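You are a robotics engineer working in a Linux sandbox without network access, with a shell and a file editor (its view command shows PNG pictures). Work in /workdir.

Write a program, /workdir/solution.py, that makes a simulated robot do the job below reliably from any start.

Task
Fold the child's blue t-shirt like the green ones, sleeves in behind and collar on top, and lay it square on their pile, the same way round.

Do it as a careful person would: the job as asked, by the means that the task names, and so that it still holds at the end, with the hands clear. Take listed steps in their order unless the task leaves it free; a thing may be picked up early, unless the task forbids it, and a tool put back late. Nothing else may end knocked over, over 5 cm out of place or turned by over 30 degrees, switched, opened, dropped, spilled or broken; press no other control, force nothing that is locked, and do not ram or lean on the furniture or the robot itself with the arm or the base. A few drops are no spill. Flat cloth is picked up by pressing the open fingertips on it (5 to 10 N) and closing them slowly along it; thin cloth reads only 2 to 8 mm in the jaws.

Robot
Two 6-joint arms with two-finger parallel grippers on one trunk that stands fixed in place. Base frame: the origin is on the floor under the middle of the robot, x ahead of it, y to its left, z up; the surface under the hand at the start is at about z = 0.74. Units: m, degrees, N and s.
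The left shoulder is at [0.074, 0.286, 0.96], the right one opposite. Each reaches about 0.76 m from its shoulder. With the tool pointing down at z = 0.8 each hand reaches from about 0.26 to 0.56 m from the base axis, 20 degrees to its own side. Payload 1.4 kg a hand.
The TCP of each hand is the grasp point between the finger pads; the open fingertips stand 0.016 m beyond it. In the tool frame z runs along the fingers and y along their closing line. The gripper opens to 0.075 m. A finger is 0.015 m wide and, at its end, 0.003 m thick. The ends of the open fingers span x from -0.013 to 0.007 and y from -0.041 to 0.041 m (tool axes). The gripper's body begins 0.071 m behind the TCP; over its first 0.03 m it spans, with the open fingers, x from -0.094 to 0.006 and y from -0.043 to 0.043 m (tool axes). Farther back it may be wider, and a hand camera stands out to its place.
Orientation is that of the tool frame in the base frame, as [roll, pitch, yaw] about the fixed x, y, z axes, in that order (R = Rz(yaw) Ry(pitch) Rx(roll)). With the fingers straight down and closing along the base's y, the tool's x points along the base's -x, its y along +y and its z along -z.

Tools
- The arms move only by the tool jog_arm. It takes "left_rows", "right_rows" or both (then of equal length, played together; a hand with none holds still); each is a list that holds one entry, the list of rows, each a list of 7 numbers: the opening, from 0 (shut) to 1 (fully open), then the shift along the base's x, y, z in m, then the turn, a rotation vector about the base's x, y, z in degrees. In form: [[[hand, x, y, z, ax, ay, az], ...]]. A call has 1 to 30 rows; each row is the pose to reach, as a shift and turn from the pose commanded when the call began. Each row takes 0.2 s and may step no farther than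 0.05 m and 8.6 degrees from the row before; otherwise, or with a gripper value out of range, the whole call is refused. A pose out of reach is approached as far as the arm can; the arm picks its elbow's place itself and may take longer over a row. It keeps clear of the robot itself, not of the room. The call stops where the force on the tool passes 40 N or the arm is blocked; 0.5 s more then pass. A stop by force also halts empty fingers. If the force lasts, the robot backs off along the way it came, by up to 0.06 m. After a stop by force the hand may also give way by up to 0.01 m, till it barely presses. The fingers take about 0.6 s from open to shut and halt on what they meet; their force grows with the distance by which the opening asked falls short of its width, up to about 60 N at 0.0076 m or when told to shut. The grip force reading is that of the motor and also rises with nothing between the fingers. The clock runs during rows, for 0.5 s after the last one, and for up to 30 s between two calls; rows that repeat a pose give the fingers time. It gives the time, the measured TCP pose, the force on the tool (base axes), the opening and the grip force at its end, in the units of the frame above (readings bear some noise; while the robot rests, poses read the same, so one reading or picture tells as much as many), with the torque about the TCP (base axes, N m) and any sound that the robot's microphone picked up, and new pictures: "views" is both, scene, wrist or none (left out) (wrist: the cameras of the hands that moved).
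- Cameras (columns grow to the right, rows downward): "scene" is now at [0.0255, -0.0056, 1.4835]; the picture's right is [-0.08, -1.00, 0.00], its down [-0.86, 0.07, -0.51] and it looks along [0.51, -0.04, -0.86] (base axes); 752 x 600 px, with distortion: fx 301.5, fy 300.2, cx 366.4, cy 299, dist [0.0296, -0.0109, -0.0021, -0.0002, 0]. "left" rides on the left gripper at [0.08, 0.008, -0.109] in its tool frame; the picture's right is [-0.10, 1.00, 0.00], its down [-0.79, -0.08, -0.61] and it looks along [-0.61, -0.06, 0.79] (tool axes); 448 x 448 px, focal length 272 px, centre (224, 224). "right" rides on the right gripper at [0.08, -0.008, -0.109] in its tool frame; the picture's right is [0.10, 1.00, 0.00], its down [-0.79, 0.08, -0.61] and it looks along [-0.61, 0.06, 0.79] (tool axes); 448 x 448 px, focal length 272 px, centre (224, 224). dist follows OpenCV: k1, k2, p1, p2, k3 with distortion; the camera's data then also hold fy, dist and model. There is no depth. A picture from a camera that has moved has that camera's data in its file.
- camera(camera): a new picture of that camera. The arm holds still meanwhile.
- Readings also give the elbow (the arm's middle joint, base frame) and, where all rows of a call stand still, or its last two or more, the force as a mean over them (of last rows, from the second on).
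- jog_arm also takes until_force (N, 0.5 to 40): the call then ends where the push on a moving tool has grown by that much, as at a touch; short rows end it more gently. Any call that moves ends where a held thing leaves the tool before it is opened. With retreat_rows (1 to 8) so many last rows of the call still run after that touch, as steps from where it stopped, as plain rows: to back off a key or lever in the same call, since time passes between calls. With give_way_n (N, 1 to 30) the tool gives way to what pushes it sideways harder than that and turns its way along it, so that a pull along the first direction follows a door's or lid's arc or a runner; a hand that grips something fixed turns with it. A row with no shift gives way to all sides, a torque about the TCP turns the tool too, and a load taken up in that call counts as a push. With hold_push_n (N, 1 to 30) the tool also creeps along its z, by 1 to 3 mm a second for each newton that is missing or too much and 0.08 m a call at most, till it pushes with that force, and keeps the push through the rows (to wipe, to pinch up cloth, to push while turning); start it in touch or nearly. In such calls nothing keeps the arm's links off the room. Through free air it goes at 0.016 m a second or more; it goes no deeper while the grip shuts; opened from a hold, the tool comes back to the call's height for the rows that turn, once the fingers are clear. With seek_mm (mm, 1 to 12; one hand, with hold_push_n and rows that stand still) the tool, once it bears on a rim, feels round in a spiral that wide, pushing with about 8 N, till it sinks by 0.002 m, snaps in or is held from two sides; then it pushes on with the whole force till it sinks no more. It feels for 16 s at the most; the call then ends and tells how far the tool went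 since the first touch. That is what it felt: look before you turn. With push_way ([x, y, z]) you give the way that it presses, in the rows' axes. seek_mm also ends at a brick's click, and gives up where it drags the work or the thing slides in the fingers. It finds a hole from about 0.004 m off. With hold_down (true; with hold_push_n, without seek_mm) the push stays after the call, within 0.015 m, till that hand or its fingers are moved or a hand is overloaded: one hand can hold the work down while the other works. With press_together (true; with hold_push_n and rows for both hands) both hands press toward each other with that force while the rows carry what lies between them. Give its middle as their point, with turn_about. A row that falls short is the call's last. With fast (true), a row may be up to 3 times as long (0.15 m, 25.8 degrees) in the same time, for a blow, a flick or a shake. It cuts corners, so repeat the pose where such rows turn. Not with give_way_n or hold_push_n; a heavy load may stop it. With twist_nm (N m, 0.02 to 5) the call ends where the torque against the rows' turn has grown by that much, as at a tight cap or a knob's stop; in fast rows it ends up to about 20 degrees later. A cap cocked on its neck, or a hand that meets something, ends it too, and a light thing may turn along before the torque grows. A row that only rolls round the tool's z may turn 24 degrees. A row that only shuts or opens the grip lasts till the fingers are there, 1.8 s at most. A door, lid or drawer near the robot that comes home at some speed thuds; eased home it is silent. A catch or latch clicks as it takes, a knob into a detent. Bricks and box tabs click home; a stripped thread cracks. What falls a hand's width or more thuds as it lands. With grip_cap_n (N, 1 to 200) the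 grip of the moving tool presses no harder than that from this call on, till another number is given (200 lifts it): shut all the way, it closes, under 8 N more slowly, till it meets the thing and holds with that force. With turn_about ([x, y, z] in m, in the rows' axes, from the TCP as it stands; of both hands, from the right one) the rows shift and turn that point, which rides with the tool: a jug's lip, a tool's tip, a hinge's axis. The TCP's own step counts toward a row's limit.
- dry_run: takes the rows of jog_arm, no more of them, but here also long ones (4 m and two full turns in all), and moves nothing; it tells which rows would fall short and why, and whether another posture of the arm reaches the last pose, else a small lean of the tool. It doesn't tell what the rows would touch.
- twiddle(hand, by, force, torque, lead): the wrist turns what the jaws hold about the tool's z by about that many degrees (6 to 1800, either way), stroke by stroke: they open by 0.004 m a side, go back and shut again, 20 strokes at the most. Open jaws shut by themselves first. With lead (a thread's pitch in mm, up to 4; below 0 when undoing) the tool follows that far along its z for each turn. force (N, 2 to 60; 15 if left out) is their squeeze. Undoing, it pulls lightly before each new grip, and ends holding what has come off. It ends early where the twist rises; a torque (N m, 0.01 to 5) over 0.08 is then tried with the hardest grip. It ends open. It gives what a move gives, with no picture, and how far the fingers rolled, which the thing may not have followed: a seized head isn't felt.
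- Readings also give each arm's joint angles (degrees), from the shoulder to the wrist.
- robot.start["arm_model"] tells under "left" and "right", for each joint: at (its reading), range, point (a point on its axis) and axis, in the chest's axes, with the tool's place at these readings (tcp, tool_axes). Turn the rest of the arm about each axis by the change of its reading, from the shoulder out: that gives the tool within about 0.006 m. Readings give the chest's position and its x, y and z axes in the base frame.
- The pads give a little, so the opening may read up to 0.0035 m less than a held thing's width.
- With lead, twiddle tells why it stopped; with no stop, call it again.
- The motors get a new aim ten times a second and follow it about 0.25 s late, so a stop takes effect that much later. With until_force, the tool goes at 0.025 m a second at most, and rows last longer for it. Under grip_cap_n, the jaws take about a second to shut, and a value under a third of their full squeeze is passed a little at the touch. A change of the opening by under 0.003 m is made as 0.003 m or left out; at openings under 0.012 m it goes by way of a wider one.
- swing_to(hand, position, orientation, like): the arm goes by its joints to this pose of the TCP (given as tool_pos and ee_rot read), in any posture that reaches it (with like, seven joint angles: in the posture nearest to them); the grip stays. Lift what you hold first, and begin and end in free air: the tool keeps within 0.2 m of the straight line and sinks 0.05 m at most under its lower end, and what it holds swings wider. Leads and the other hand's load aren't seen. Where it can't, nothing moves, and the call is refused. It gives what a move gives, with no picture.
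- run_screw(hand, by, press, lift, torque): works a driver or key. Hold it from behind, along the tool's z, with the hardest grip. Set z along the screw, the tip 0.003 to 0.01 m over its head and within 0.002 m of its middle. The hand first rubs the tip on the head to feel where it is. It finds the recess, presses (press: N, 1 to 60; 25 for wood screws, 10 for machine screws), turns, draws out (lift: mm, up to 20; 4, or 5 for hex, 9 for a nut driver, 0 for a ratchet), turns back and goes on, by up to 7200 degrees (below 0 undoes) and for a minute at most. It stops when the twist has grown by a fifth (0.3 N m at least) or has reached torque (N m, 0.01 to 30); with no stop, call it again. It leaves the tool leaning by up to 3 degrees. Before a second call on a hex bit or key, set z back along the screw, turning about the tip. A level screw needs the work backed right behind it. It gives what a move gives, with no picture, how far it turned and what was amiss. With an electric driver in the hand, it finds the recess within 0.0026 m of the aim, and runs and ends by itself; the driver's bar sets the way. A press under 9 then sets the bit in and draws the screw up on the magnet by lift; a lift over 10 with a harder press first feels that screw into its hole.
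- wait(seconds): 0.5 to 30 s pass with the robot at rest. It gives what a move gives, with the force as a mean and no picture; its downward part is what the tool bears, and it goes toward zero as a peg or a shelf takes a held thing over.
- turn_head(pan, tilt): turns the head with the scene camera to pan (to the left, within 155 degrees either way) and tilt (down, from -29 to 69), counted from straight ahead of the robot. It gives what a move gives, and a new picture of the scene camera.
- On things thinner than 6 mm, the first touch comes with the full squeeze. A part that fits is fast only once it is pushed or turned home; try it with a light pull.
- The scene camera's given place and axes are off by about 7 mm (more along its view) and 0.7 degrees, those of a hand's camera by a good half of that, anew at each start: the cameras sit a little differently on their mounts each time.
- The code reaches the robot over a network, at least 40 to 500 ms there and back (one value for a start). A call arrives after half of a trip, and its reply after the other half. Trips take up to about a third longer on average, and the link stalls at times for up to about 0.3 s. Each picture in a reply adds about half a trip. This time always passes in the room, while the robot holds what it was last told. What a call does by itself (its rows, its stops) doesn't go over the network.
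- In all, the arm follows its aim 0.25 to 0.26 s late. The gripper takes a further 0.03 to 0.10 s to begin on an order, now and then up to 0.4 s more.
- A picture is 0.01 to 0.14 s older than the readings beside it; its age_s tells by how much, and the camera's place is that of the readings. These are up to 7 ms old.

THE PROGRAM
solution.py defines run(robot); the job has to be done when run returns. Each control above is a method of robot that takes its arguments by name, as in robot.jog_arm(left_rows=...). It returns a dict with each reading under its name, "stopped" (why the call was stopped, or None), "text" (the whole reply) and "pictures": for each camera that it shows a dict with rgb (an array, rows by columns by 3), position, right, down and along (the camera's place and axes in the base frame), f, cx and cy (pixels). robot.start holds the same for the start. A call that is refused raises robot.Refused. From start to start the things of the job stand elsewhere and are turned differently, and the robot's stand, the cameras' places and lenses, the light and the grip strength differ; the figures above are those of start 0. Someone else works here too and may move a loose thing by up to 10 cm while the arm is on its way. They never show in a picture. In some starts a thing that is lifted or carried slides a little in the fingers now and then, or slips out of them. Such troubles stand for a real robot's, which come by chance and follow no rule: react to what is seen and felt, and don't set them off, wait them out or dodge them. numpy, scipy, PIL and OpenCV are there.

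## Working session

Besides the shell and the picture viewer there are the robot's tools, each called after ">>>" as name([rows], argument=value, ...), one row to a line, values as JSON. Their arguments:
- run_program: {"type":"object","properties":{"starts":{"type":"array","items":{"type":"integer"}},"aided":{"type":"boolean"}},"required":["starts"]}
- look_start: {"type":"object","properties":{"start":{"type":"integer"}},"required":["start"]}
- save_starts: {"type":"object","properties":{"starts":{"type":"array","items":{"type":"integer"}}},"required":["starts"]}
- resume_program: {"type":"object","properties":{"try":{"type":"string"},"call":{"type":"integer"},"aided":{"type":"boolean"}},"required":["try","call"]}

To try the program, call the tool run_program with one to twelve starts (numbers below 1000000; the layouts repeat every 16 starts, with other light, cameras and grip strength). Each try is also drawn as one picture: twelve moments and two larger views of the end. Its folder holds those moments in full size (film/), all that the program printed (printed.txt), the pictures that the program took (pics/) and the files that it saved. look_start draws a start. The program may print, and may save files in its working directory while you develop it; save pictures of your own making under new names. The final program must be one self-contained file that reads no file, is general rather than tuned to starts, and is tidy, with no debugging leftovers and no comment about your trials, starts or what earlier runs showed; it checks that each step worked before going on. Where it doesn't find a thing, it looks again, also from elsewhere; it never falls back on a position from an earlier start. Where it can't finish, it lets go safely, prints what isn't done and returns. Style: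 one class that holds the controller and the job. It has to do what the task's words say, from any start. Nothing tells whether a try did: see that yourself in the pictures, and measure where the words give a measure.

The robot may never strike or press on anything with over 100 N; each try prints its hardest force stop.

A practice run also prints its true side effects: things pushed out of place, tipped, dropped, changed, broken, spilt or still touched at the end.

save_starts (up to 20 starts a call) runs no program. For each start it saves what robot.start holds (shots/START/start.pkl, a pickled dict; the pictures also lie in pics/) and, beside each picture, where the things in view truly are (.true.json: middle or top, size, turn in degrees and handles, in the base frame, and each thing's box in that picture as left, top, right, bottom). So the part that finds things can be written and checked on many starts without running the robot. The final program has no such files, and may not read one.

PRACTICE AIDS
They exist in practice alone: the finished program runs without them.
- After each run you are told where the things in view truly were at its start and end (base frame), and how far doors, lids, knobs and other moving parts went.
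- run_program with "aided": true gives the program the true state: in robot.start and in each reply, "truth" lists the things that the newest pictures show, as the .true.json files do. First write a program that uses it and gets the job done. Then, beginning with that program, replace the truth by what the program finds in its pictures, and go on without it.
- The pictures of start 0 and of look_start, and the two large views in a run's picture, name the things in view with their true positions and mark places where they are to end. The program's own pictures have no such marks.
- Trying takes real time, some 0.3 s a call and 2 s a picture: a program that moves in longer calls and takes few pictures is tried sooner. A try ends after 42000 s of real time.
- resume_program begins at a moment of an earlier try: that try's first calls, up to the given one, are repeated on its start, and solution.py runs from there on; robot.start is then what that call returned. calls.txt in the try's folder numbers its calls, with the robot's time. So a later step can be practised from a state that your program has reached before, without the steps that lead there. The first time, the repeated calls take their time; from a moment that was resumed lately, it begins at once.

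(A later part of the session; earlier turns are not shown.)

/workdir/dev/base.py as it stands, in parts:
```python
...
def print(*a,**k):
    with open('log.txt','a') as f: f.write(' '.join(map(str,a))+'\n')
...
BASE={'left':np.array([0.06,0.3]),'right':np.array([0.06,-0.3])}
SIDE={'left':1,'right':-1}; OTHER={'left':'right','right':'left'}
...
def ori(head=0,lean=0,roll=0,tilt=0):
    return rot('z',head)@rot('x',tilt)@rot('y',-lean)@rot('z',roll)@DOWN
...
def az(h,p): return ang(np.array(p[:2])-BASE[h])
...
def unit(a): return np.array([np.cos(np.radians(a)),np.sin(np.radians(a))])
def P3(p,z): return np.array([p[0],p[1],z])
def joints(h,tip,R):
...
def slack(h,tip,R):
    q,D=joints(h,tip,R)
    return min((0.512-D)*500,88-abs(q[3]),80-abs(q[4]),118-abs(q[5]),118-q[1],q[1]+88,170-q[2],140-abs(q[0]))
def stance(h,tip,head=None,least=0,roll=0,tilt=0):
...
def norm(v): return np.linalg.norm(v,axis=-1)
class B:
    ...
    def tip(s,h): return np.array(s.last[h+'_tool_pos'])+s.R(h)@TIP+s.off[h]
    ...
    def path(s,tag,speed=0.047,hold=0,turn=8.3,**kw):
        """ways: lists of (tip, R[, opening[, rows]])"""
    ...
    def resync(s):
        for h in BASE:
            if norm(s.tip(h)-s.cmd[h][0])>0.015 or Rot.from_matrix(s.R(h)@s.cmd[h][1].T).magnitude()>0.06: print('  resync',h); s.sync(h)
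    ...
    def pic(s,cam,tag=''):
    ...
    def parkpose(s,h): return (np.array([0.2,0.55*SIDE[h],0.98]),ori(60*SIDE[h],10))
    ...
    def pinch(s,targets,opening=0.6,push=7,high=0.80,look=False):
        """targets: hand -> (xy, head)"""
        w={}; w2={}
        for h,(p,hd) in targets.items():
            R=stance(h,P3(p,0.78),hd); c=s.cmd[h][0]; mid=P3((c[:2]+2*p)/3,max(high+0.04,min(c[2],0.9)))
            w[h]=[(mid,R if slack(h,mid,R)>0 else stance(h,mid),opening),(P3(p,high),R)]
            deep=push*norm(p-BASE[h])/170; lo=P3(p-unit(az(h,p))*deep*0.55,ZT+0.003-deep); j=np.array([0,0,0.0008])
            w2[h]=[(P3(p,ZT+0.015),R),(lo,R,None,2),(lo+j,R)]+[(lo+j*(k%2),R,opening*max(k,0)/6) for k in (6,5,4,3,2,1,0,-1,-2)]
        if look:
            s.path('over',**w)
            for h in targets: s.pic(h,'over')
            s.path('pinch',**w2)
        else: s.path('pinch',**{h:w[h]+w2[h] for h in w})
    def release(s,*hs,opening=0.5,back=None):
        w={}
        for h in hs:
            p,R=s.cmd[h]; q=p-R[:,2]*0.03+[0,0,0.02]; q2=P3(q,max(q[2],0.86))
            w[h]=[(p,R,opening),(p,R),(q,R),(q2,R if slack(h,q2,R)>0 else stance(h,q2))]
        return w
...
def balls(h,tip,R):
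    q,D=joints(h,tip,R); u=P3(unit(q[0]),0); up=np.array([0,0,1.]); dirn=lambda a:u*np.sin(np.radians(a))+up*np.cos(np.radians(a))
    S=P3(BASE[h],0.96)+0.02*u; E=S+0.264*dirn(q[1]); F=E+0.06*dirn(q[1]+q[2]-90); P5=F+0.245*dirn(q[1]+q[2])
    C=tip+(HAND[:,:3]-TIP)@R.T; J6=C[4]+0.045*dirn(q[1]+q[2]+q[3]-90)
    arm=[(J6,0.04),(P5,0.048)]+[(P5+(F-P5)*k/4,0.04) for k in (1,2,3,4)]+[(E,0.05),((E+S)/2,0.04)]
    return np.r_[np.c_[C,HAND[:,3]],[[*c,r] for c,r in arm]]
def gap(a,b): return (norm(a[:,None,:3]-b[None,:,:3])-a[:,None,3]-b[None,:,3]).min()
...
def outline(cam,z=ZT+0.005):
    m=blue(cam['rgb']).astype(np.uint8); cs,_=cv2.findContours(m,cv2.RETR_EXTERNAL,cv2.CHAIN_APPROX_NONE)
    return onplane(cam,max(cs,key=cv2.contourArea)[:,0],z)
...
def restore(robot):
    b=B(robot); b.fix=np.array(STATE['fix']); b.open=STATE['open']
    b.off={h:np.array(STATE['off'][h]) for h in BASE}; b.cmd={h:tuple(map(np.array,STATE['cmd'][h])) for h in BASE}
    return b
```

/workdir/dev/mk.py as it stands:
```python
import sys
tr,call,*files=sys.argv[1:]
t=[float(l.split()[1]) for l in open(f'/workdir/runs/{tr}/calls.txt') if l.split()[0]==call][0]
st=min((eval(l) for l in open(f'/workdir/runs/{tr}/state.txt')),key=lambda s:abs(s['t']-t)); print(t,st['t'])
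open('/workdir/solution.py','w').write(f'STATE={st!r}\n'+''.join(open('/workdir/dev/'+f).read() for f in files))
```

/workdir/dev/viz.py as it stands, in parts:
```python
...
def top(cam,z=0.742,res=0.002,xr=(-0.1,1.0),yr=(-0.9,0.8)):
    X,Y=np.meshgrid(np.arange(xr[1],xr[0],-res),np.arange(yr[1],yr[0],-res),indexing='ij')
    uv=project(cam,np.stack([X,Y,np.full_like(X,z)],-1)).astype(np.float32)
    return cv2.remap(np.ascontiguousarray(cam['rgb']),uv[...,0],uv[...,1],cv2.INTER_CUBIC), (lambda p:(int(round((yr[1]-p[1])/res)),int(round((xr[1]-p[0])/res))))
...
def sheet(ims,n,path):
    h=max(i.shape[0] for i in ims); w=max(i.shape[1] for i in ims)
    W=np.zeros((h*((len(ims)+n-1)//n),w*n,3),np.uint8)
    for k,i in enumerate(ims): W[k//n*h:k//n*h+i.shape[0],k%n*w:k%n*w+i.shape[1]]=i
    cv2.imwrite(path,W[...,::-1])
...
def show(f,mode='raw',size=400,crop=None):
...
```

>>> resume_program(try="007_start7", call=29, aided=true)

```text
start 7: the program ran to its end; ended at 170 s after 31 calls; force stops 0; side effects: none; picture: runs/010_start7/film.png
truly, at the start (base frame, m): blue t-shirt middle [0.445, -0.035, 0.766], its own corners (two of the hem, then the upper outer ends) [[0.462, -0.044, 0.741], [0.435, 0.018, 0.741], [0.417, 0.056, 0.745], [0.503, -0.116, 0.741]], the middle of its top edge [0.458, 0.079, 0.741], 24% lying open; folded green t-shirt middle [0.48, -0.357, 0.771], turned -86.0 degrees; folded green t-shirt middle [0.481, -0.352, 0.75], turned -89.0 degrees
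truly, at the end (base frame, m): blue t-shirt middle [0.513, 0.041, 0.751], its own corners (two of the hem, then the upper outer ends) [[0.313, -0.03, 0.756], [0.329, 0.104, 0.76], [0.561, 0.08, 0.776], [0.598, 0.042, 0.769]], the middle of its top edge [0.689, 0.064, 0.742], 52% lying open; folded green t-shirt middle [0.48, -0.357, 0.771], turned -86.0 degrees; folded green t-shirt middle [0.481, -0.352, 0.75], turned -89.0 degrees
```

```bash
cd /workdir; R=$(ls -d runs/* | tail -1); grep -v "pic" $R/log.txt | cut -c1-170; python3 dev/viz.py 4 380 "top:$R/p*scene*.pkl" "$R/p*hem.pkl"
```

```text
{'left': array([0.559, 0.219]), 'right': array([ 0.585, -0.135])}
pinch t=89.4 wall=210 | l [0.561 0.217 0.744] e[14 -4 22] F[0 0 7] w2.7 | r [ 0.59  -0.133  0.745] e[17  6 24] F[2 1 6] w2.7
up t=90.5 wall=235 | l [0.561 0.216 0.763] e[ 2 -2  1] F[-11   2  -1] w2.7 | r [ 0.583 -0.137  0.757] e[-2 -1 -5] F[-2 -1 -1] w2.7
wider t=91.4 wall=256 | l [0.56  0.232 0.764] e[ 2 -2  2] F[-7  1  1] w2.7 | r [ 0.585 -0.151  0.756] e[-1 -1 -6] F[13  4 -3] w2.7
   gap 0.385 0.384
wider t=92.3 wall=274 | l [0.56  0.246 0.762] e[ 3 -3  0] F[-3 -2 -1] w2.7 | r [ 0.589 -0.163  0.763] e[2 2 1] F[-11  -2   1] w2.7
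   gap 0.415 0.409
wider t=93.2 wall=292 | l [0.558 0.254 0.759] e[ 2 -9 -3] F[ 6 -2 -2] w2.7 | r [ 0.584 -0.173  0.753] e[-4  8 -9] F[ 4  3 -1] w2.7
   gap 0.445 0.428
wider t=94.2 wall=312 | l [0.558 0.261 0.76 ] e[  4 -17  -2] F[ 4 -3  0] w2.7 | r [ 0.586 -0.179  0.756] e[-3 16 -6] F[14  6 -3] w2.7
   gap 0.475 0.441
down t=95.3 wall=334 | l [0.572 0.254 0.753] e[ 2 -7  1] F[11 -2  0] w2.7 | r [ 0.602 -0.169  0.752] e[-1  9  0] F[0 1 0] w2.7
release t=99.8 wall=368 | l [0.202 0.549 0.979] e[ 2 -1 -1] F[-2 -5 -4] w29.6 | r [ 0.2   -0.557  0.976] e[ 0 -7 -4] F[1 0 0] w29.6
FLAT 0.3771949098277972 [(np.float64(-0.145298885462216), np.float64(-0.014602530035504983)), (np.float64(0.145298885462216), np.float64(0.014602530035504983)), (np.float
pinch t=116.1 wall=652 | l [0.541 0.247 0.742] e[12 -2 19] F[0 0 7] w5.3
sleeve t=118.8 wall=708 | l [0.558 0.049 0.772] e[2 3 4] F[ 5 -3  0] w4.9
release t=123.5 wall=745 | l [0.202 0.555 0.98 ] e[2 5 0] F[-2 -6 -3] w30.0
pinch t=130.6 wall=819 | l [0.323 0.168 0.741] e[ 9 -7 10] F[-1  0  7] w1.1
hem t=132.8 wall=858 | l [0.33  0.088 0.761] e[3 6 1] F[-4  6  1] w1.1
release t=138.9 wall=892 | l [0.201 0.552 0.979] e[ 1  2 -1] F[-2 -6 -4] w22.4
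pinch t=146.5 wall=964 | r [ 0.6   -0.161  0.744] e[17  5 24] F[3 1 7] w1.9
sleeve t=149.6 wall=1022 | r [0.577 0.064 0.767] e[ 1 -5 -1] F[-10 -10   2] w1.9
release t=154.7 wall=1057 | r [ 0.202 -0.555  0.981] e[ 2 -5  1] F[ 1  1 -1] w29.6
pinch t=161.9 wall=1122 | r [ 0.341 -0.079  0.741] e[ 7  9 13] F[ 0  0 10] w2.7
hem t=164.1 wall=1161 | r [ 0.338 -0.046  0.755] e[ 1 -2 -5] F[-5 -5  2] w2.7
release t=169.9 wall=1190 | r [ 0.203 -0.556  0.973] e[ 3 -6 -7] F[-2  6 -4] w22.4
```

View /workdir/tmp/r.png

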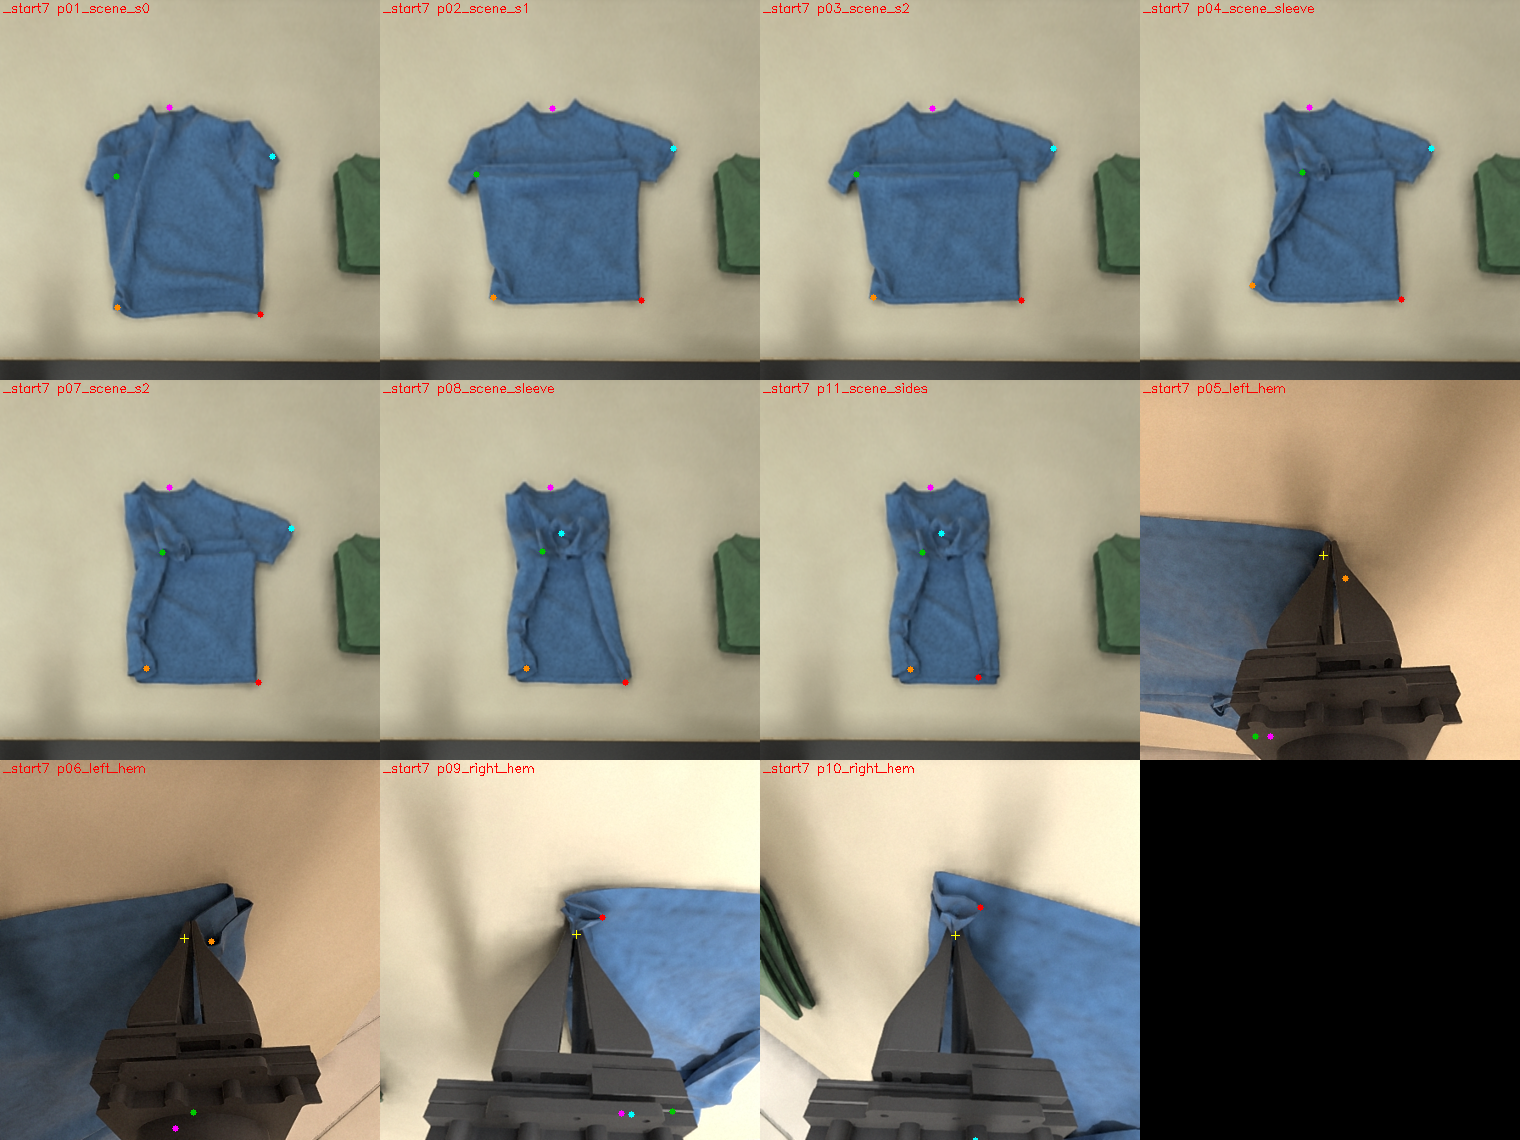

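```bash
cd /workdir; ls runs | tail -2; tail -3 runs/010_start7/calls.txt; python3 - <<'E'
import sys; sys.path.insert(0,'dev')
import base,builtins
from base import *
P=builtins.print
for z in (0.75,0.80,1.0):
  for r in (0.22,0.26,0.3,0.34,0.4,0.46,0.52,0.6):
    ok=[l for l in range(-60,91,5) if slack('right',np.array([0.06+r,-0.3,z]),ori(0,l,90))>2]
    P(z,r,(min(ok),max(ok)) if ok else None)
E
```

```text
009_start7
010_start7
58 164.3 s camera
59 169.9 s jog_arm
60 170.1 s camera
0.75 0.22 (-55, 20)
0.75 0.26 (-45, 30)
0.75 0.3 (-40, 40)
0.75 0.34 (-35, 50)
0.75 0.4 (-25, 60)
0.75 0.46 (-10, 65)
0.75 0.52 (0, 75)
0.75 0.6 (20, 85)
0.8 0.22 (-45, 25)
0.8 0.26 (-40, 30)
0.8 0.3 (-35, 40)
0.8 0.34 (-30, 50)
0.8 0.4 (-20, 65)
0.8 0.46 (-10, 70)
0.8 0.52 (5, 75)
0.8 0.6 (20, 85)
1.0 0.22 (0, 75)
1.0 0.26 (0, 70)
1.0 0.3 (0, 70)
1.0 0.34 (5, 75)
1.0 0.4 (5, 90)
1.0 0.46 (10, 90)
1.0 0.52 (20, 90)
1.0 0.6 (35, 90)
```

```bash
cd /workdir; sed -i 's/j=np.array(\[0,0,0.0008\])/j=np.array([0,0,0.0025])/' dev/base.py
cat > dev/e9.py <<'E'
def pinch1(b,h,p,R,opening=0.55,push=7,z=ZT,high=0.81):
    """closing axis may be tilted: the lower finger touches"""
    dz=abs(R[2,1])*0.075/2; c=b.cmd[h][0]; mid=P3((c[:2]+2*p)/3,0.88)
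    deep=push*norm(p-BASE[h])/170; lo=P3(p-unit(az(h,p))*deep*0.55,z+0.003-deep); j=np.array([0,0,0.0025]); up=np.array([0,0,dz])
    w=[(mid,R,opening),(P3(p,high),R),(P3(p,z+0.018)+up*opening,R),(lo+up*opening,R,None,2),(lo+up*opening+j,R)]
    w+=[(lo+j*(k%2)+up*opening*max(k,0)/6,R,opening*max(k,0)/6) for k in (6,5,4,3,2,1,0,-1)]
    b.path('pinch',**{h:w})
def run(robot):
    b=restore(robot)
    cam=b.pic('scene','s0'); O=outline(cam)
    h='left'; p=np.array([0.312,0.035])
    R=ori(0,0,-90); print(slack(h,P3(p,0.75),R))
    pinch1(b,h,p,R,0.5); b.pic(h,'pinched')
    b.path('pull',left=[(P3(p,0.765),R),(P3(p-[0.055,0.003],0.775),R)],speed=0.03)
    b.pic('scene','pulled')
    p=p-[0.055,0.003]; q=b.K[4,:2]-[0.02,0]; w=[]
    for k in range(1,9):
        a=np.pi*k/8; f=(1-np.cos(a))/2; t=P3(p+(q-p)*f,0.77+0.15*np.sin(a)); w.append((t,stance(h,t,az(h,t)*f*0.7,roll=-90-az(h,t)*f*0.7)))
    b.path('fold',left=w[:4]); b.pic('scene','mid'); b.path('fold',left=w[4:]); b.pic(h,'down')
    w=b.release(h,opening=0.35); b.path('release',**{h:w[h]+[b.parkpose(h)]}); b.resync()
    cam=b.pic('scene','folded')
E
python3 dev/mk.py 010_start7 59 base.py e9.py
```

```text
169.9 169.9
```

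>>> resume_program(try="010_start7", call=59, aided=true)

```text
start 7: the program ran to its end; ended at 192 s after 12 calls; force stops 0; side effects: none; picture: runs/011_start7/film.png
truly, at the start (base frame, m): blue t-shirt middle [0.445, -0.035, 0.766], its own corners (two of the hem, then the upper outer ends) [[0.462, -0.044, 0.741], [0.435, 0.018, 0.741], [0.417, 0.056, 0.745], [0.503, -0.116, 0.741]], the middle of its top edge [0.458, 0.079, 0.741], 24% lying open; folded green t-shirt middle [0.48, -0.357, 0.771], turned -86.0 degrees; folded green t-shirt middle [0.481, -0.352, 0.75], turned -89.0 degrees
truly, at the end (base frame, m): blue t-shirt middle [0.526, 0.052, 0.759], its own corners (two of the hem, then the upper outer ends) [[0.516, 0.096, 0.81], [0.531, 0.088, 0.81], [0.505, 0.084, 0.77], [0.543, 0.041, 0.758]], the middle of its top edge [0.635, 0.06, 0.742], 27% lying open; folded green t-shirt middle [0.48, -0.357, 0.771], turned -86.0 degrees; folded green t-shirt middle [0.481, -0.352, 0.75], turned -89.0 degrees
```

```bash
cd /workdir; R=$(ls -d runs/* | tail -1); cat $R/log.txt | cut -c1-170; python3 dev/viz.py 3 380 "$R/p*.pkl"
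```

```text
   pic1 truth [[0.313, -0.03, 0.756], [0.329, 0.104, 0.76], [0.561, 0.08, 0.776], [0.598, 0.042, 0.769], [0.689, 0.064, 0.742]] 0.52 0.787
48.69040311330211
pinch t=176.9 wall=17 | l [0.315 0.04  0.742] e[ 8 -1 14] F[ 2 -1  8] w37.2
pinch t=179.0 wall=44 | l [0.321 0.04  0.743] e[14 -1 12] F[ 2 -2  5] w3.4
   pic2 truth [[0.309, -0.028, 0.757], [0.323, 0.103, 0.76], [0.559, 0.08, 0.776], [0.597, 0.042, 0.769], [0.689, 0.064, 0.742]] 0.52 0.787 l [0.071 0.065 0.244 0.277 0.3
pull t=180.8 wall=69 | l [0.26  0.037 0.774] e[ 3  5 -1] F[ 4 -4 -3] w3.4
   pic3 truth [[0.253, -0.025, 0.762], [0.26, 0.099, 0.767], [0.507, 0.086, 0.772], [0.544, 0.043, 0.769], [0.64, 0.06, 0.742]] 0.52 0.787 l [0.063 0.063 0.252 0.284 0.38
fold t=183.4 wall=100 | l [0.44  0.051 0.921] e[1 5 1] F[-10   6  -4] w3.4
   pic4 truth [[0.339, 0.06, 0.826], [0.349, 0.057, 0.829], [0.503, 0.085, 0.772], [0.54, 0.043, 0.769], [0.635, 0.06, 0.742]] 0.34 0.932 l [0.139 0.13  0.165 0.182 0.265
fold t=186.0 wall=134 | l [0.618 0.062 0.768] e[-2  2 -2] F[-2  0  1] w3.4
   pic5 truth [[0.519, 0.094, 0.815], [0.535, 0.087, 0.813], [0.507, 0.084, 0.77], [0.545, 0.043, 0.756], [0.635, 0.06, 0.742]] 0.27 0.821 l [0.114 0.097 0.113 0.076 0.03
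release t=191.8 wall=169 | l [0.204 0.552 0.98 ] e[4 2 0] F[-4 -3 -2] w26.6
   pic6 truth [[0.516, 0.096, 0.81], [0.531, 0.088, 0.81], [0.505, 0.084, 0.77], [0.543, 0.041, 0.758], [0.635, 0.06, 0.742]] 0.27 0.818
```

View /workdir/tmp/r.png

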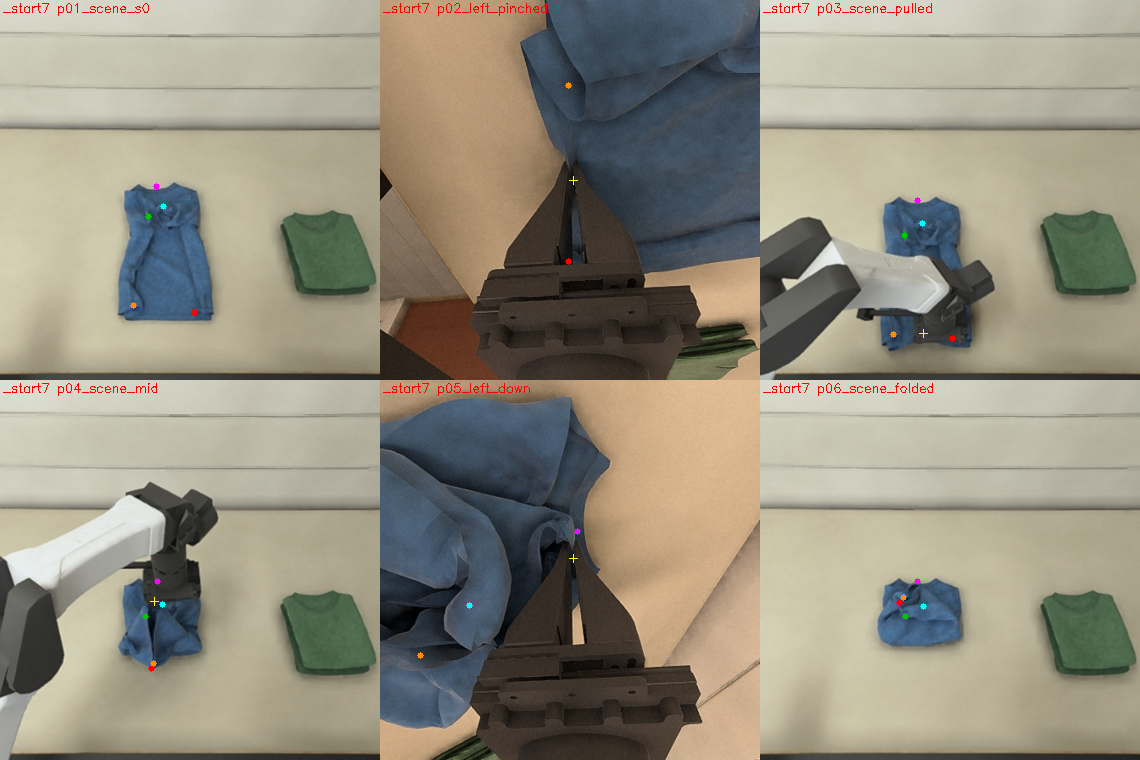

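```bash
cd /workdir; cat >> dev/base.py <<'E'
def pinchN(b,T,opening=0.55,push=7,z=ZT,high=0.81,tag='pinch'):
    """T: hand -> (xy,R); closing axis may be tilted: the lower finger touches"""
    W={}
    for h,(p,R) in T.items():
        dz=abs(R[2,1])*0.075/2; c=b.cmd[h][0]; mid=P3((c[:2]+2*p)/3,0.88)
        deep=push*norm(p-BASE[h])/170; lo=P3(p-unit(az(h,p))*deep*0.6,z+0.003-deep); j=np.array([0,0,0.0025]); up=np.array([0,0,dz])
        w=[(mid,R if slack(h,mid,R)>0 else stance(h,mid),opening),(P3(p,high),R),(P3(p,z+0.018)+up*opening,R)]
        w2=[(lo+up*opening,R,None,2),(lo+up*opening+j,R)]+[(lo+j*(k%2)+up*opening*max(k,0)/6,R,opening*max(k,0)/6) for k in (6,5,4,3,2,1,0,-1)]
        W[h]=(w,w2)
    b.path('over',**{h:W[h][0] for h in W}); b.path(tag,**{h:W[h][1] for h in W})
def showgap(W):
    for a,c in zip(W['left'],W['right']): print('   gap',a[0],c[0],round(gap(balls('left',a[0],a[1]),balls('right',c[0],c[1])),3),round(slack('left',a[0],a[1])),round(slack('right',c[0],c[1])))
E
cat > dev/e9.py <<'E'
def run(robot):
    b=restore(robot)
    cam=b.pic('scene','s0')
    P={'left':np.array([0.318,0.118]),'right':np.array([0.318,-0.048])}
    pinchN(b,{h:(P[h],ori(0,10)) for h in BASE},0.45)
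    for h in BASE: b.pic(h,'pinched')
    W={}
    for h in BASE:
        p=P[h]-[0.035,0]; q=np.array([0.635,0.055+SIDE[h]*0.083]); w=[(P3(P[h],0.765),ori(0,5)),(P3(p,0.775),ori(0,0))]
        for k in range(1,9):
            a=np.pi*k/8; f=(1-np.cos(a))/2; t=P3(p+(q-p)*f,0.772+0.16*np.sin(a)); w.append((t,stance(h,t,az(h,t)*f*0.7)))
        W[h]=w
    showgap(W)
    b.path('fold',**{h:W[h][:6] for h in W}); b.pic('scene','mid'); b.path('fold',**{h:W[h][6:] for h in W})
    for h in BASE: b.pic(h,'down')
    w=b.release('left','right',opening=0.35); b.path('release',**{h:w[h]+[b.parkpose(h)] for h in w}); b.resync()
    cam=b.pic('scene','folded')
E
python3 dev/mk.py 010_start7 59 base.py e9.py
```

```text
169.9 169.9
```

>>> resume_program(try="010_start7", call=59, aided=true)

```text
start 7: the program ran to its end; ended at 189 s after 12 calls; force stops 0; side effects: none; picture: runs/012_start7/film.png
truly, at the start (base frame, m): blue t-shirt middle [0.445, -0.035, 0.766], its own corners (two of the hem, then the upper outer ends) [[0.462, -0.044, 0.741], [0.435, 0.018, 0.741], [0.417, 0.056, 0.745], [0.503, -0.116, 0.741]], the middle of its top edge [0.458, 0.079, 0.741], 24% lying open; folded green t-shirt middle [0.48, -0.357, 0.771], turned -86.0 degrees; folded green t-shirt middle [0.481, -0.352, 0.75], turned -89.0 degrees
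truly, at the end (base frame, m): blue t-shirt middle [0.582, 0.048, 0.757], its own corners (two of the hem, then the upper outer ends) [[0.646, -0.005, 0.774], [0.651, 0.133, 0.782], [0.536, 0.082, 0.77], [0.573, 0.036, 0.762]], the middle of its top edge [0.664, 0.05, 0.742], 26% lying open; folded green t-shirt middle [0.48, -0.357, 0.771], turned -86.0 degrees; folded green t-shirt middle [0.481, -0.352, 0.75], turned -89.0 degrees
```

```bash
cd /workdir; R=$(ls -d runs/* | tail -1); cat $R/log.txt | cut -c1-170; python3 dev/viz.py 4 380 "$R/p0[2-7]*.pkl" "top:$R/p*folded.pkl"
```

```text
   pic1 truth [[0.313, -0.03, 0.756], [0.329, 0.104, 0.76], [0.561, 0.08, 0.776], [0.598, 0.042, 0.769], [0.689, 0.064, 0.742]] 0.52 0.787
over t=173.7 wall=5 | l [0.321 0.122 0.759] e[3 4 1] F[1 0 3] w33.4 | r [ 0.313 -0.049  0.753] e[-5 -1 -5] F[0 0 1] w33.4
pinch t=176.6 wall=34 | l [0.324 0.112 0.742] e[ 12 -11  10] F[ 2 -1  4] w4.9 | r [ 0.318 -0.042  0.743] e[ 7 13 12] F[0 2 9] w4.6
   pic2 truth [[0.318, -0.032, 0.744], [0.336, 0.11, 0.75], [0.561, 0.08, 0.776], [0.597, 0.042, 0.769], [0.689, 0.064, 0.742]] 0.51 0.787 l [0.144 0.014 0.241 0.283 0.36
   pic3 truth [[0.318, -0.032, 0.744], [0.336, 0.11, 0.75], [0.561, 0.08, 0.776], [0.597, 0.042, 0.769], [0.689, 0.064, 0.742]] 0.51 0.787 l [0.144 0.014 0.241 0.283 0.36
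   gap [0.318 0.118 0.765] [ 0.318 -0.048  0.765] 0.032 52 52
   gap [0.283 0.118 0.775] [ 0.283 -0.048  0.775] 0.029 50 48
   gap [0.296 0.119 0.833] [ 0.296 -0.047  0.833] 0.029 40 36
   gap [0.335 0.121 0.885] [ 0.335 -0.045  0.885] 0.03 26 22
   gap [0.392 0.124 0.92 ] [ 0.392 -0.042  0.92 ] 0.03 13 5
   gap [0.459 0.128 0.932] [ 0.459 -0.038  0.932] 0.038 9 5
   gap [0.526 0.132 0.92 ] [ 0.526 -0.034  0.92 ] 0.046 6 6
   gap [0.583 0.135 0.885] [ 0.583 -0.031  0.885] 0.053 9 9
   gap [0.622 0.137 0.833] [ 0.622 -0.029  0.833] 0.056 6 7
   gap [0.635 0.138 0.772] [ 0.635 -0.028  0.772] 0.056 5 5
fold t=179.9 wall=64 | l [0.459 0.126 0.934] e[ 0 -2  2] F[-9  3 -4] w4.9 | r [ 0.455 -0.042  0.928] e[-4 -4 -4] F[-11  -7  -4] w4.2
   pic4 truth [[0.455, -0.035, 0.923], [0.469, 0.123, 0.939], [0.533, 0.081, 0.771], [0.568, 0.038, 0.769], [0.664, 0.05, 0.742]] 0.31 0.953 l [0.162 0.012 0.184 0.216 0.
fold t=182.7 wall=88 | l [0.638 0.139 0.775] e[3 1 3] F[11 -4 -1] w4.9 | r [ 0.633 -0.03   0.772] e[-2 -2  0] F[-7 -4  1] w4.2
   pic5 truth [[0.632, -0.024, 0.767], [0.644, 0.137, 0.785], [0.536, 0.082, 0.771], [0.573, 0.036, 0.762], [0.664, 0.05, 0.742]] 0.25 0.801 l [0.163 0.012 0.117 0.122 0.
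   pic6 truth [[0.632, -0.024, 0.767], [0.644, 0.137, 0.785], [0.536, 0.082, 0.771], [0.573, 0.036, 0.762], [0.664, 0.05, 0.742]] 0.25 0.801 l [0.163 0.012 0.117 0.122 0.
release t=188.2 wall=112 | l [0.201 0.55  0.981] e[1 0 1] F[ 0 -1 -1] w25.8 | r [ 0.202 -0.556  0.975] e[ 2 -6 -5] F[-3  5 -4] w25.8
   pic7 truth [[0.646, -0.005, 0.774], [0.651, 0.133, 0.782], [0.536, 0.082, 0.77], [0.573, 0.036, 0.762], [0.664, 0.05, 0.742]] 0.26 0.79
```

View /workdir/tmp/r.png

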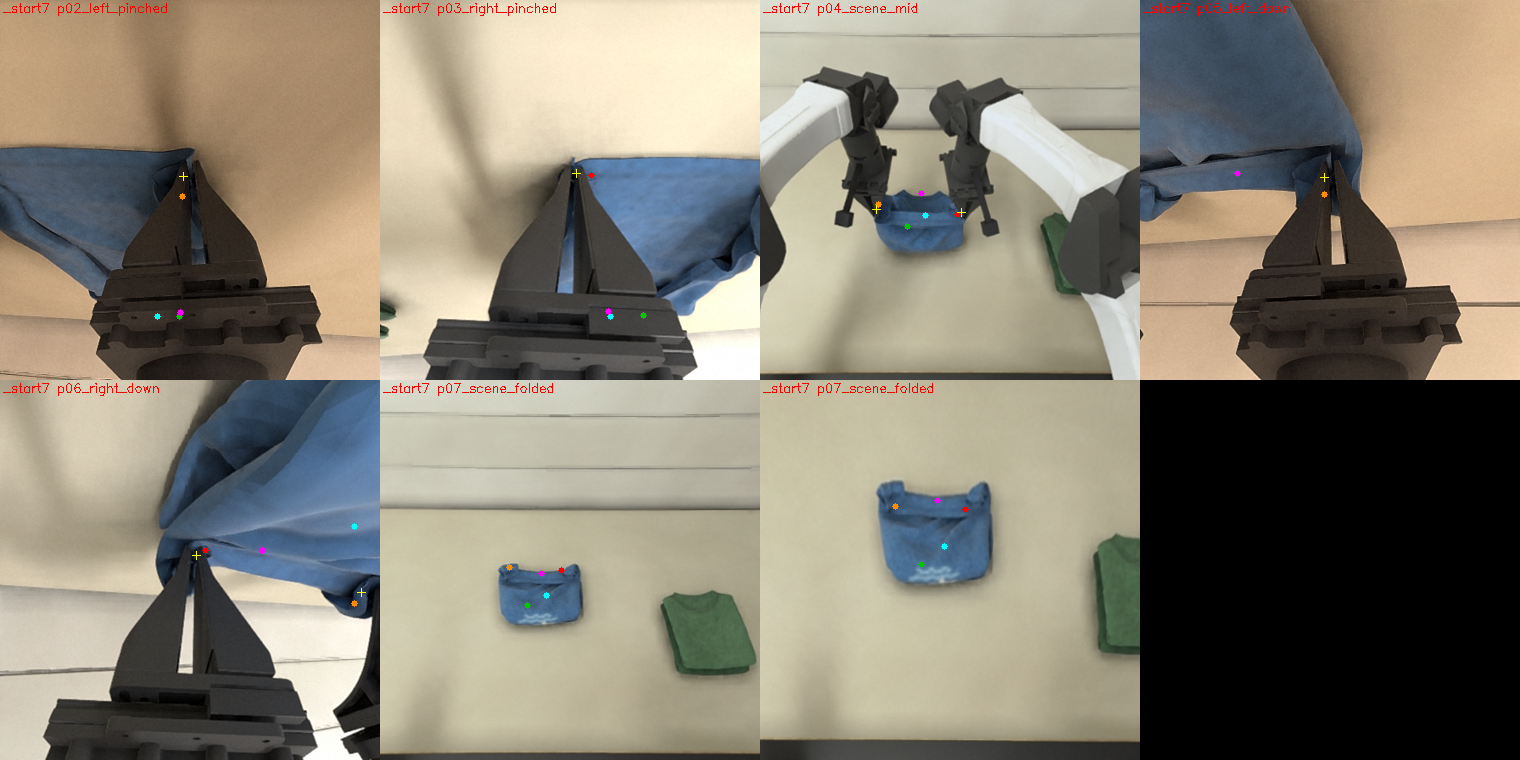

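```bash
cd /workdir; cat > dev/e10.py <<'E'
def run(robot):
    b=restore(robot); h='right'
    p=np.array([0.57,-0.052]); R=stance(h,P3(p,0.79),0,tilt=25); print(joints(h,P3(p,0.75),R))
    pinchN(b,{h:(p,R)},0.9,push=6,high=0.82)
    b.pic(h,'pinched'); b.pic('scene','pinched')
    w=[(P3(p,0.765),R)]+[(np.array(t),stance(h,np.array(t),0,tilt=25)) for t in ([0.53,-0.08,0.765],[0.495,-0.13,0.77],[0.487,-0.2,0.795],[0.486,-0.26,0.805],[0.484,-0.30,0.805])]
    b.path('drag',right=w,speed=0.03); b.pic('scene','mid'); b.pic(h,'mid')
    w=[(np.array(t),ori(0,0,0,25)) for t in ([0.478,-0.38,0.803],[0.474,-0.435,0.797])]
    b.path('drag',right=w,speed=0.03); b.pic('scene','end'); b.pic(h,'end')
    p,R=b.cmd[h]
    b.path('release',right=[(p+[0,0,0.008],R,0.4),(p+[0,0,0.008],R),(p-R[:,2]*0.03+[0,-0.02,0.008],R),(p+[0,-0.05,0.08],R),b.parkpose(h)])
    b.pic('scene','done')
E
tail -2 runs/012_start7/calls.txt; python3 dev/mk.py 012_start7 70 base.py e10.py
```

```text
70 188.2 s jog_arm
71 188.4 s camera
188.2 188.2
```

>>> resume_program(try="012_start7", call=70, aided=true)

```text
start 7: the program ran to its end; ended at 204 s after 12 calls; force stops 0; side effects: none; picture: runs/013_start7/film.png
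truly, at the start (base frame, m): blue t-shirt middle [0.445, -0.035, 0.766], its own corners (two of the hem, then the upper outer ends) [[0.462, -0.044, 0.741], [0.435, 0.018, 0.741], [0.417, 0.056, 0.745], [0.503, -0.116, 0.741]], the middle of its top edge [0.458, 0.079, 0.741], 24% lying open; folded green t-shirt middle [0.48, -0.357, 0.771], turned -86.0 degrees; folded green t-shirt middle [0.481, -0.352, 0.75], turned -89.0 degrees
truly, at the end (base frame, m): blue t-shirt middle [0.582, 0.048, 0.757], its own corners (two of the hem, then the upper outer ends) [[0.653, -0.004, 0.773], [0.653, 0.133, 0.781], [0.536, 0.082, 0.77], [0.573, 0.036, 0.762]], the middle of its top edge [0.664, 0.05, 0.742], 26% lying open; folded green t-shirt middle [0.48, -0.357, 0.771], turned -86.0 degrees; folded green t-shirt middle [0.481, -0.352, 0.75], turned -89.0 degrees
```

```bash
cd /workdir; R=$(ls -d runs/* | tail -1); cat $R/log.txt | cut -c1-170; python3 dev/viz.py 4 380 "$R/p*.pkl"
```

```text
(array([18.264, 70.421, 47.034, 42.299, 19.111, 24.377]), np.float64(0.4946024293607786))
over t=192.1 wall=3 | r [ 0.569 -0.055  0.77 ] e[-1 -3 -2] F[-2  0  1] w67.3
pinch t=195.3 wall=22 | r [ 0.566 -0.06   0.739] e[ 7 -3 13] F[-5 -2  5] w0.0
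   pic1 truth [[0.653, -0.004, 0.773], [0.653, 0.133, 0.781], [0.536, 0.082, 0.77], [0.573, 0.036, 0.762], [0.664, 0.05, 0.742]] 0.26 0.788 r [0.109 0.216 0.149 0.099 0.1
   pic2 truth [[0.653, -0.004, 0.773], [0.653, 0.133, 0.781], [0.536, 0.082, 0.77], [0.573, 0.036, 0.762], [0.664, 0.05, 0.742]] 0.26 0.788 r [0.109 0.216 0.149 0.099 0.1
drag t=199.6 wall=28 | r [ 0.485 -0.303  0.801] e[ 1 -3 -4] F[-6  1  1] w0.0
   pic3 truth [[0.653, -0.004, 0.773], [0.653, 0.133, 0.781], [0.536, 0.082, 0.77], [0.573, 0.036, 0.762], [0.664, 0.05, 0.742]] 0.26 0.788 r [0.344 0.468 0.39  0.353 0.4
   pic4 truth [[0.653, -0.004, 0.773], [0.653, 0.133, 0.781], [0.536, 0.082, 0.77], [0.573, 0.036, 0.762], [0.664, 0.05, 0.742]] 0.26 0.788 r [0.344 0.468 0.39  0.353 0.4
drag t=201.8 wall=32 | r [ 0.473 -0.437  0.793] e[-1 -2 -4] F[-11   6   0] w0.0
   pic5 truth [[0.653, -0.004, 0.773], [0.653, 0.133, 0.781], [0.536, 0.082, 0.77], [0.573, 0.036, 0.762], [0.664, 0.05, 0.742]] 0.26 0.788 r [0.469 0.598 0.523 0.484 0.5
   pic6 truth [[0.653, -0.004, 0.773], [0.653, 0.133, 0.781], [0.536, 0.082, 0.77], [0.573, 0.036, 0.762], [0.664, 0.05, 0.742]] 0.26 0.788 r [0.469 0.598 0.523 0.484 0.5
release t=203.7 wall=35 | r [ 0.475 -0.445  0.81 ] e[ 275  105 -170] F[0 0 0] w30.0
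     > right hand out of reach, approached as far as the arm can: row 3 (row 3: joint 4 at its end (1 is at the shoulder); short by 0.031 m and 0.0 degrees)
   pic7 truth [[0.653, -0.004, 0.773], [0.653, 0.133, 0.781], [0.536, 0.082, 0.77], [0.573, 0.036, 0.762], [0.664, 0.05, 0.742]] 0.26 0.788
```

View /workdir/tmp/r.png

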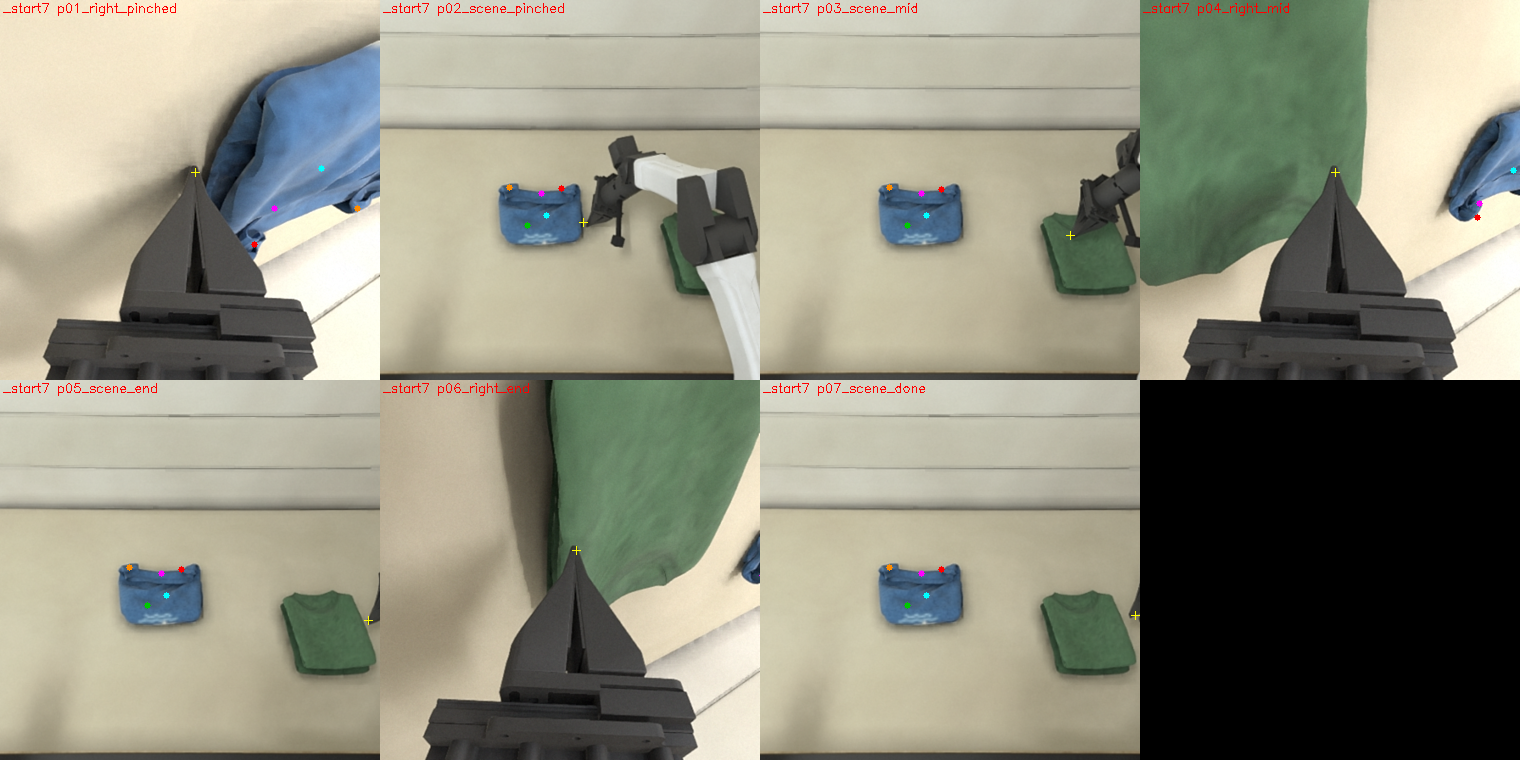

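```bash
cd /workdir; cat >> dev/base.py <<'E'
def scoop(b,T,bite=0.03,gap0=0.012,opening=1.0,push=4,z=ZT,tag='scoop'):
    """T: hand -> (edge xy, inward unit, R). The lower fingertip slides from outside the edge to bite inside it."""
    W={}
    for h,(p,e,R) in T.items():
        y=R[:,1]*np.sign(R[:2,1]@e); deep=push*norm(p-BASE[h])/170; slip=unit(az(h,p))*deep*0.6
        at=lambda s,o,dz:P3(p+e*s,z+0.003+dz)+y*0.0375*o
        c=b.cmd[h][0]; top=at(-gap0,opening,0.06); mid=P3((c[:2]+2*top[:2])/3,0.89)
        w=[(mid,R if slack(h,mid,R)>0 else stance(h,mid),opening),(top,R),(at(-gap0,opening,0.012),R)]
        w2=[(at(-gap0,opening,-deep)-P3(slip,0),R,None,2)]
        for k in range(1,11):
            f=min(k/8,1); o=opening*(1-min(max(k-1,0)/8,1)); w2.append((at(-gap0+(bite+gap0)*f,o,-deep+0.0025*(k==10))-P3(slip,0),R,o))
        W[h]=(w,w2)
    b.path('over',**{h:W[h][0] for h in W}); b.path(tag,**{h:W[h][1] for h in W})
E
cat > dev/e10.py <<'E'
def run(robot):
    b=restore(robot); h='right'; T=40
    p=np.array([0.57,-0.046]); R=stance(h,P3(p+[0,0.03],0.80),0,tilt=T); print(joints(h,P3(p,0.75),R))
    scoop(b,{h:(p,np.array([0,1.]),R)},bite=0.035)
    b.pic(h,'pinched'); b.pic('scene','pinched')
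    p=b.tip(h)[:2]
    w=[(P3(p,0.755),R)]+[(np.array(t),stance(h,np.array(t),0,tilt=T)) for t in ([0.53,-0.05,0.755],[0.495,-0.11,0.76],[0.487,-0.18,0.785],[0.486,-0.24,0.80],[0.484,-0.30,0.80])]
    b.path('drag',right=w,speed=0.03); b.pic('scene','mid'); b.pic(h,'mid')
    w=[(np.array(t),stance(h,np.array(t)+[0,-0.05,0.04],0,tilt=T)) for t in ([0.478,-0.38,0.797],[0.475,-0.42,0.79])]
    b.path('drag',right=w,speed=0.03); b.pic('scene','end'); b.pic(h,'end')
    p,R=b.cmd[h]; up=np.array([0,0,1.])
    q=p+[0,-0.08,0.09]
    b.path('release',right=[(p+up*0.012,R,0.5),(p+up*0.012,R),(p+[0,-0.06,0.018],R),(q,stance(h,q,0,tilt=20)),b.parkpose(h)])
    b.pic('scene','done')
E
python3 dev/mk.py 012_start7 70 base.py e10.py
```

```text
188.2 188.2
```

>>> resume_program(try="012_start7", call=70, aided=true)

```text
start 7: the program ran to its end; ended at 206 s after 12 calls; force stops 0; side effects: none; picture: runs/014_start7/film.png
truly, at the start (base frame, m): blue t-shirt middle [0.445, -0.035, 0.766], its own corners (two of the hem, then the upper outer ends) [[0.462, -0.044, 0.741], [0.435, 0.018, 0.741], [0.417, 0.056, 0.745], [0.503, -0.116, 0.741]], the middle of its top edge [0.458, 0.079, 0.741], 24% lying open; folded green t-shirt middle [0.48, -0.357, 0.771], turned -86.0 degrees; folded green t-shirt middle [0.481, -0.352, 0.75], turned -89.0 degrees
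truly, at the end (base frame, m): blue t-shirt middle [0.497, -0.34, 0.778], its own corners (two of the hem, then the upper outer ends) [[0.598, -0.412, 0.742], [0.626, -0.251, 0.745], [0.447, -0.302, 0.784], [0.485, -0.351, 0.789]], the middle of its top edge [0.571, -0.342, 0.765], 31% lying open; folded green t-shirt middle [0.463, -0.448, 0.771], turned -101.0 degrees; folded green t-shirt middle [0.475, -0.394, 0.75], turned -96.0 degrees
```

```bash
cd /workdir; R=$(ls -d runs/* | tail -1); cat $R/log.txt | cut -c1-170; python3 - <<E
import sys,glob; sys.path.insert(0,'dev'); import viz
viz.sheet([viz.show(f,'raw',380,(300,130,280)) for f in sorted(glob.glob('$R/p*.pkl'))],4,'tmp/r.png')
E
```

```text
(array([14.412, 72.26 , 49.781, 35.71 , 35.167, 24.825]), np.float64(0.490920088076951))
over t=192.1 wall=3 | r [ 0.568 -0.031  0.776] e[-2 -2 -3] F[-13  -3   2] w74.9
scoop t=195.2 wall=28 | r [ 0.57  -0.013  0.746] e[ 8  2 14] F[2 1 3] w6.5
   pic1 truth [[0.655, 0.0, 0.771], [0.661, 0.135, 0.776], [0.535, 0.081, 0.77], [0.573, 0.037, 0.759], [0.665, 0.053, 0.742]] 0.25 0.788 r [0.089 0.176 0.103 0.052 0.115
   pic2 truth [[0.656, 0.0, 0.771], [0.661, 0.135, 0.776], [0.535, 0.081, 0.77], [0.573, 0.037, 0.759], [0.665, 0.053, 0.742]] 0.25 0.788 r [0.09  0.176 0.103 0.052 0.115
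drag t=199.5 wall=82 | r [ 0.485 -0.301  0.798] e[ 1 -1 -2] F[-10   4   2] w6.5
   pic3 truth [[0.619, -0.27, 0.742], [0.564, -0.122, 0.762], [0.431, -0.212, 0.773], [0.478, -0.244, 0.78], [0.557, -0.212, 0.75]] 0.27 0.828 r [0.148 0.199 0.107 0.06  
   pic4 truth [[0.619, -0.27, 0.742], [0.564, -0.122, 0.762], [0.431, -0.212, 0.773], [0.478, -0.244, 0.78], [0.557, -0.212, 0.75]] 0.27 0.828 r [0.148 0.199 0.107 0.06  
drag t=201.8 wall=114 | r [ 0.474 -0.417  0.789] e[-1  3 -1] F[ 7 -6 -2] w6.5
   pic5 truth [[0.599, -0.411, 0.742], [0.62, -0.253, 0.752], [0.448, -0.304, 0.784], [0.485, -0.354, 0.789], [0.571, -0.342, 0.766]] 0.28 0.817 r [0.134 0.223 0.116 0.06
   pic6 truth [[0.599, -0.411, 0.742], [0.622, -0.252, 0.75], [0.448, -0.304, 0.784], [0.485, -0.354, 0.789], [0.571, -0.342, 0.766]] 0.29 0.817 r [0.134 0.225 0.116 0.06
release t=206.1 wall=151 | r [ 0.199 -0.556  0.976] e[-1 -6 -4] F[ 2 -4  1] w37.6
   pic7 truth [[0.598, -0.412, 0.742], [0.626, -0.251, 0.745], [0.447, -0.302, 0.784], [0.485, -0.351, 0.789], [0.571, -0.342, 0.765]] 0.31 0.824
```

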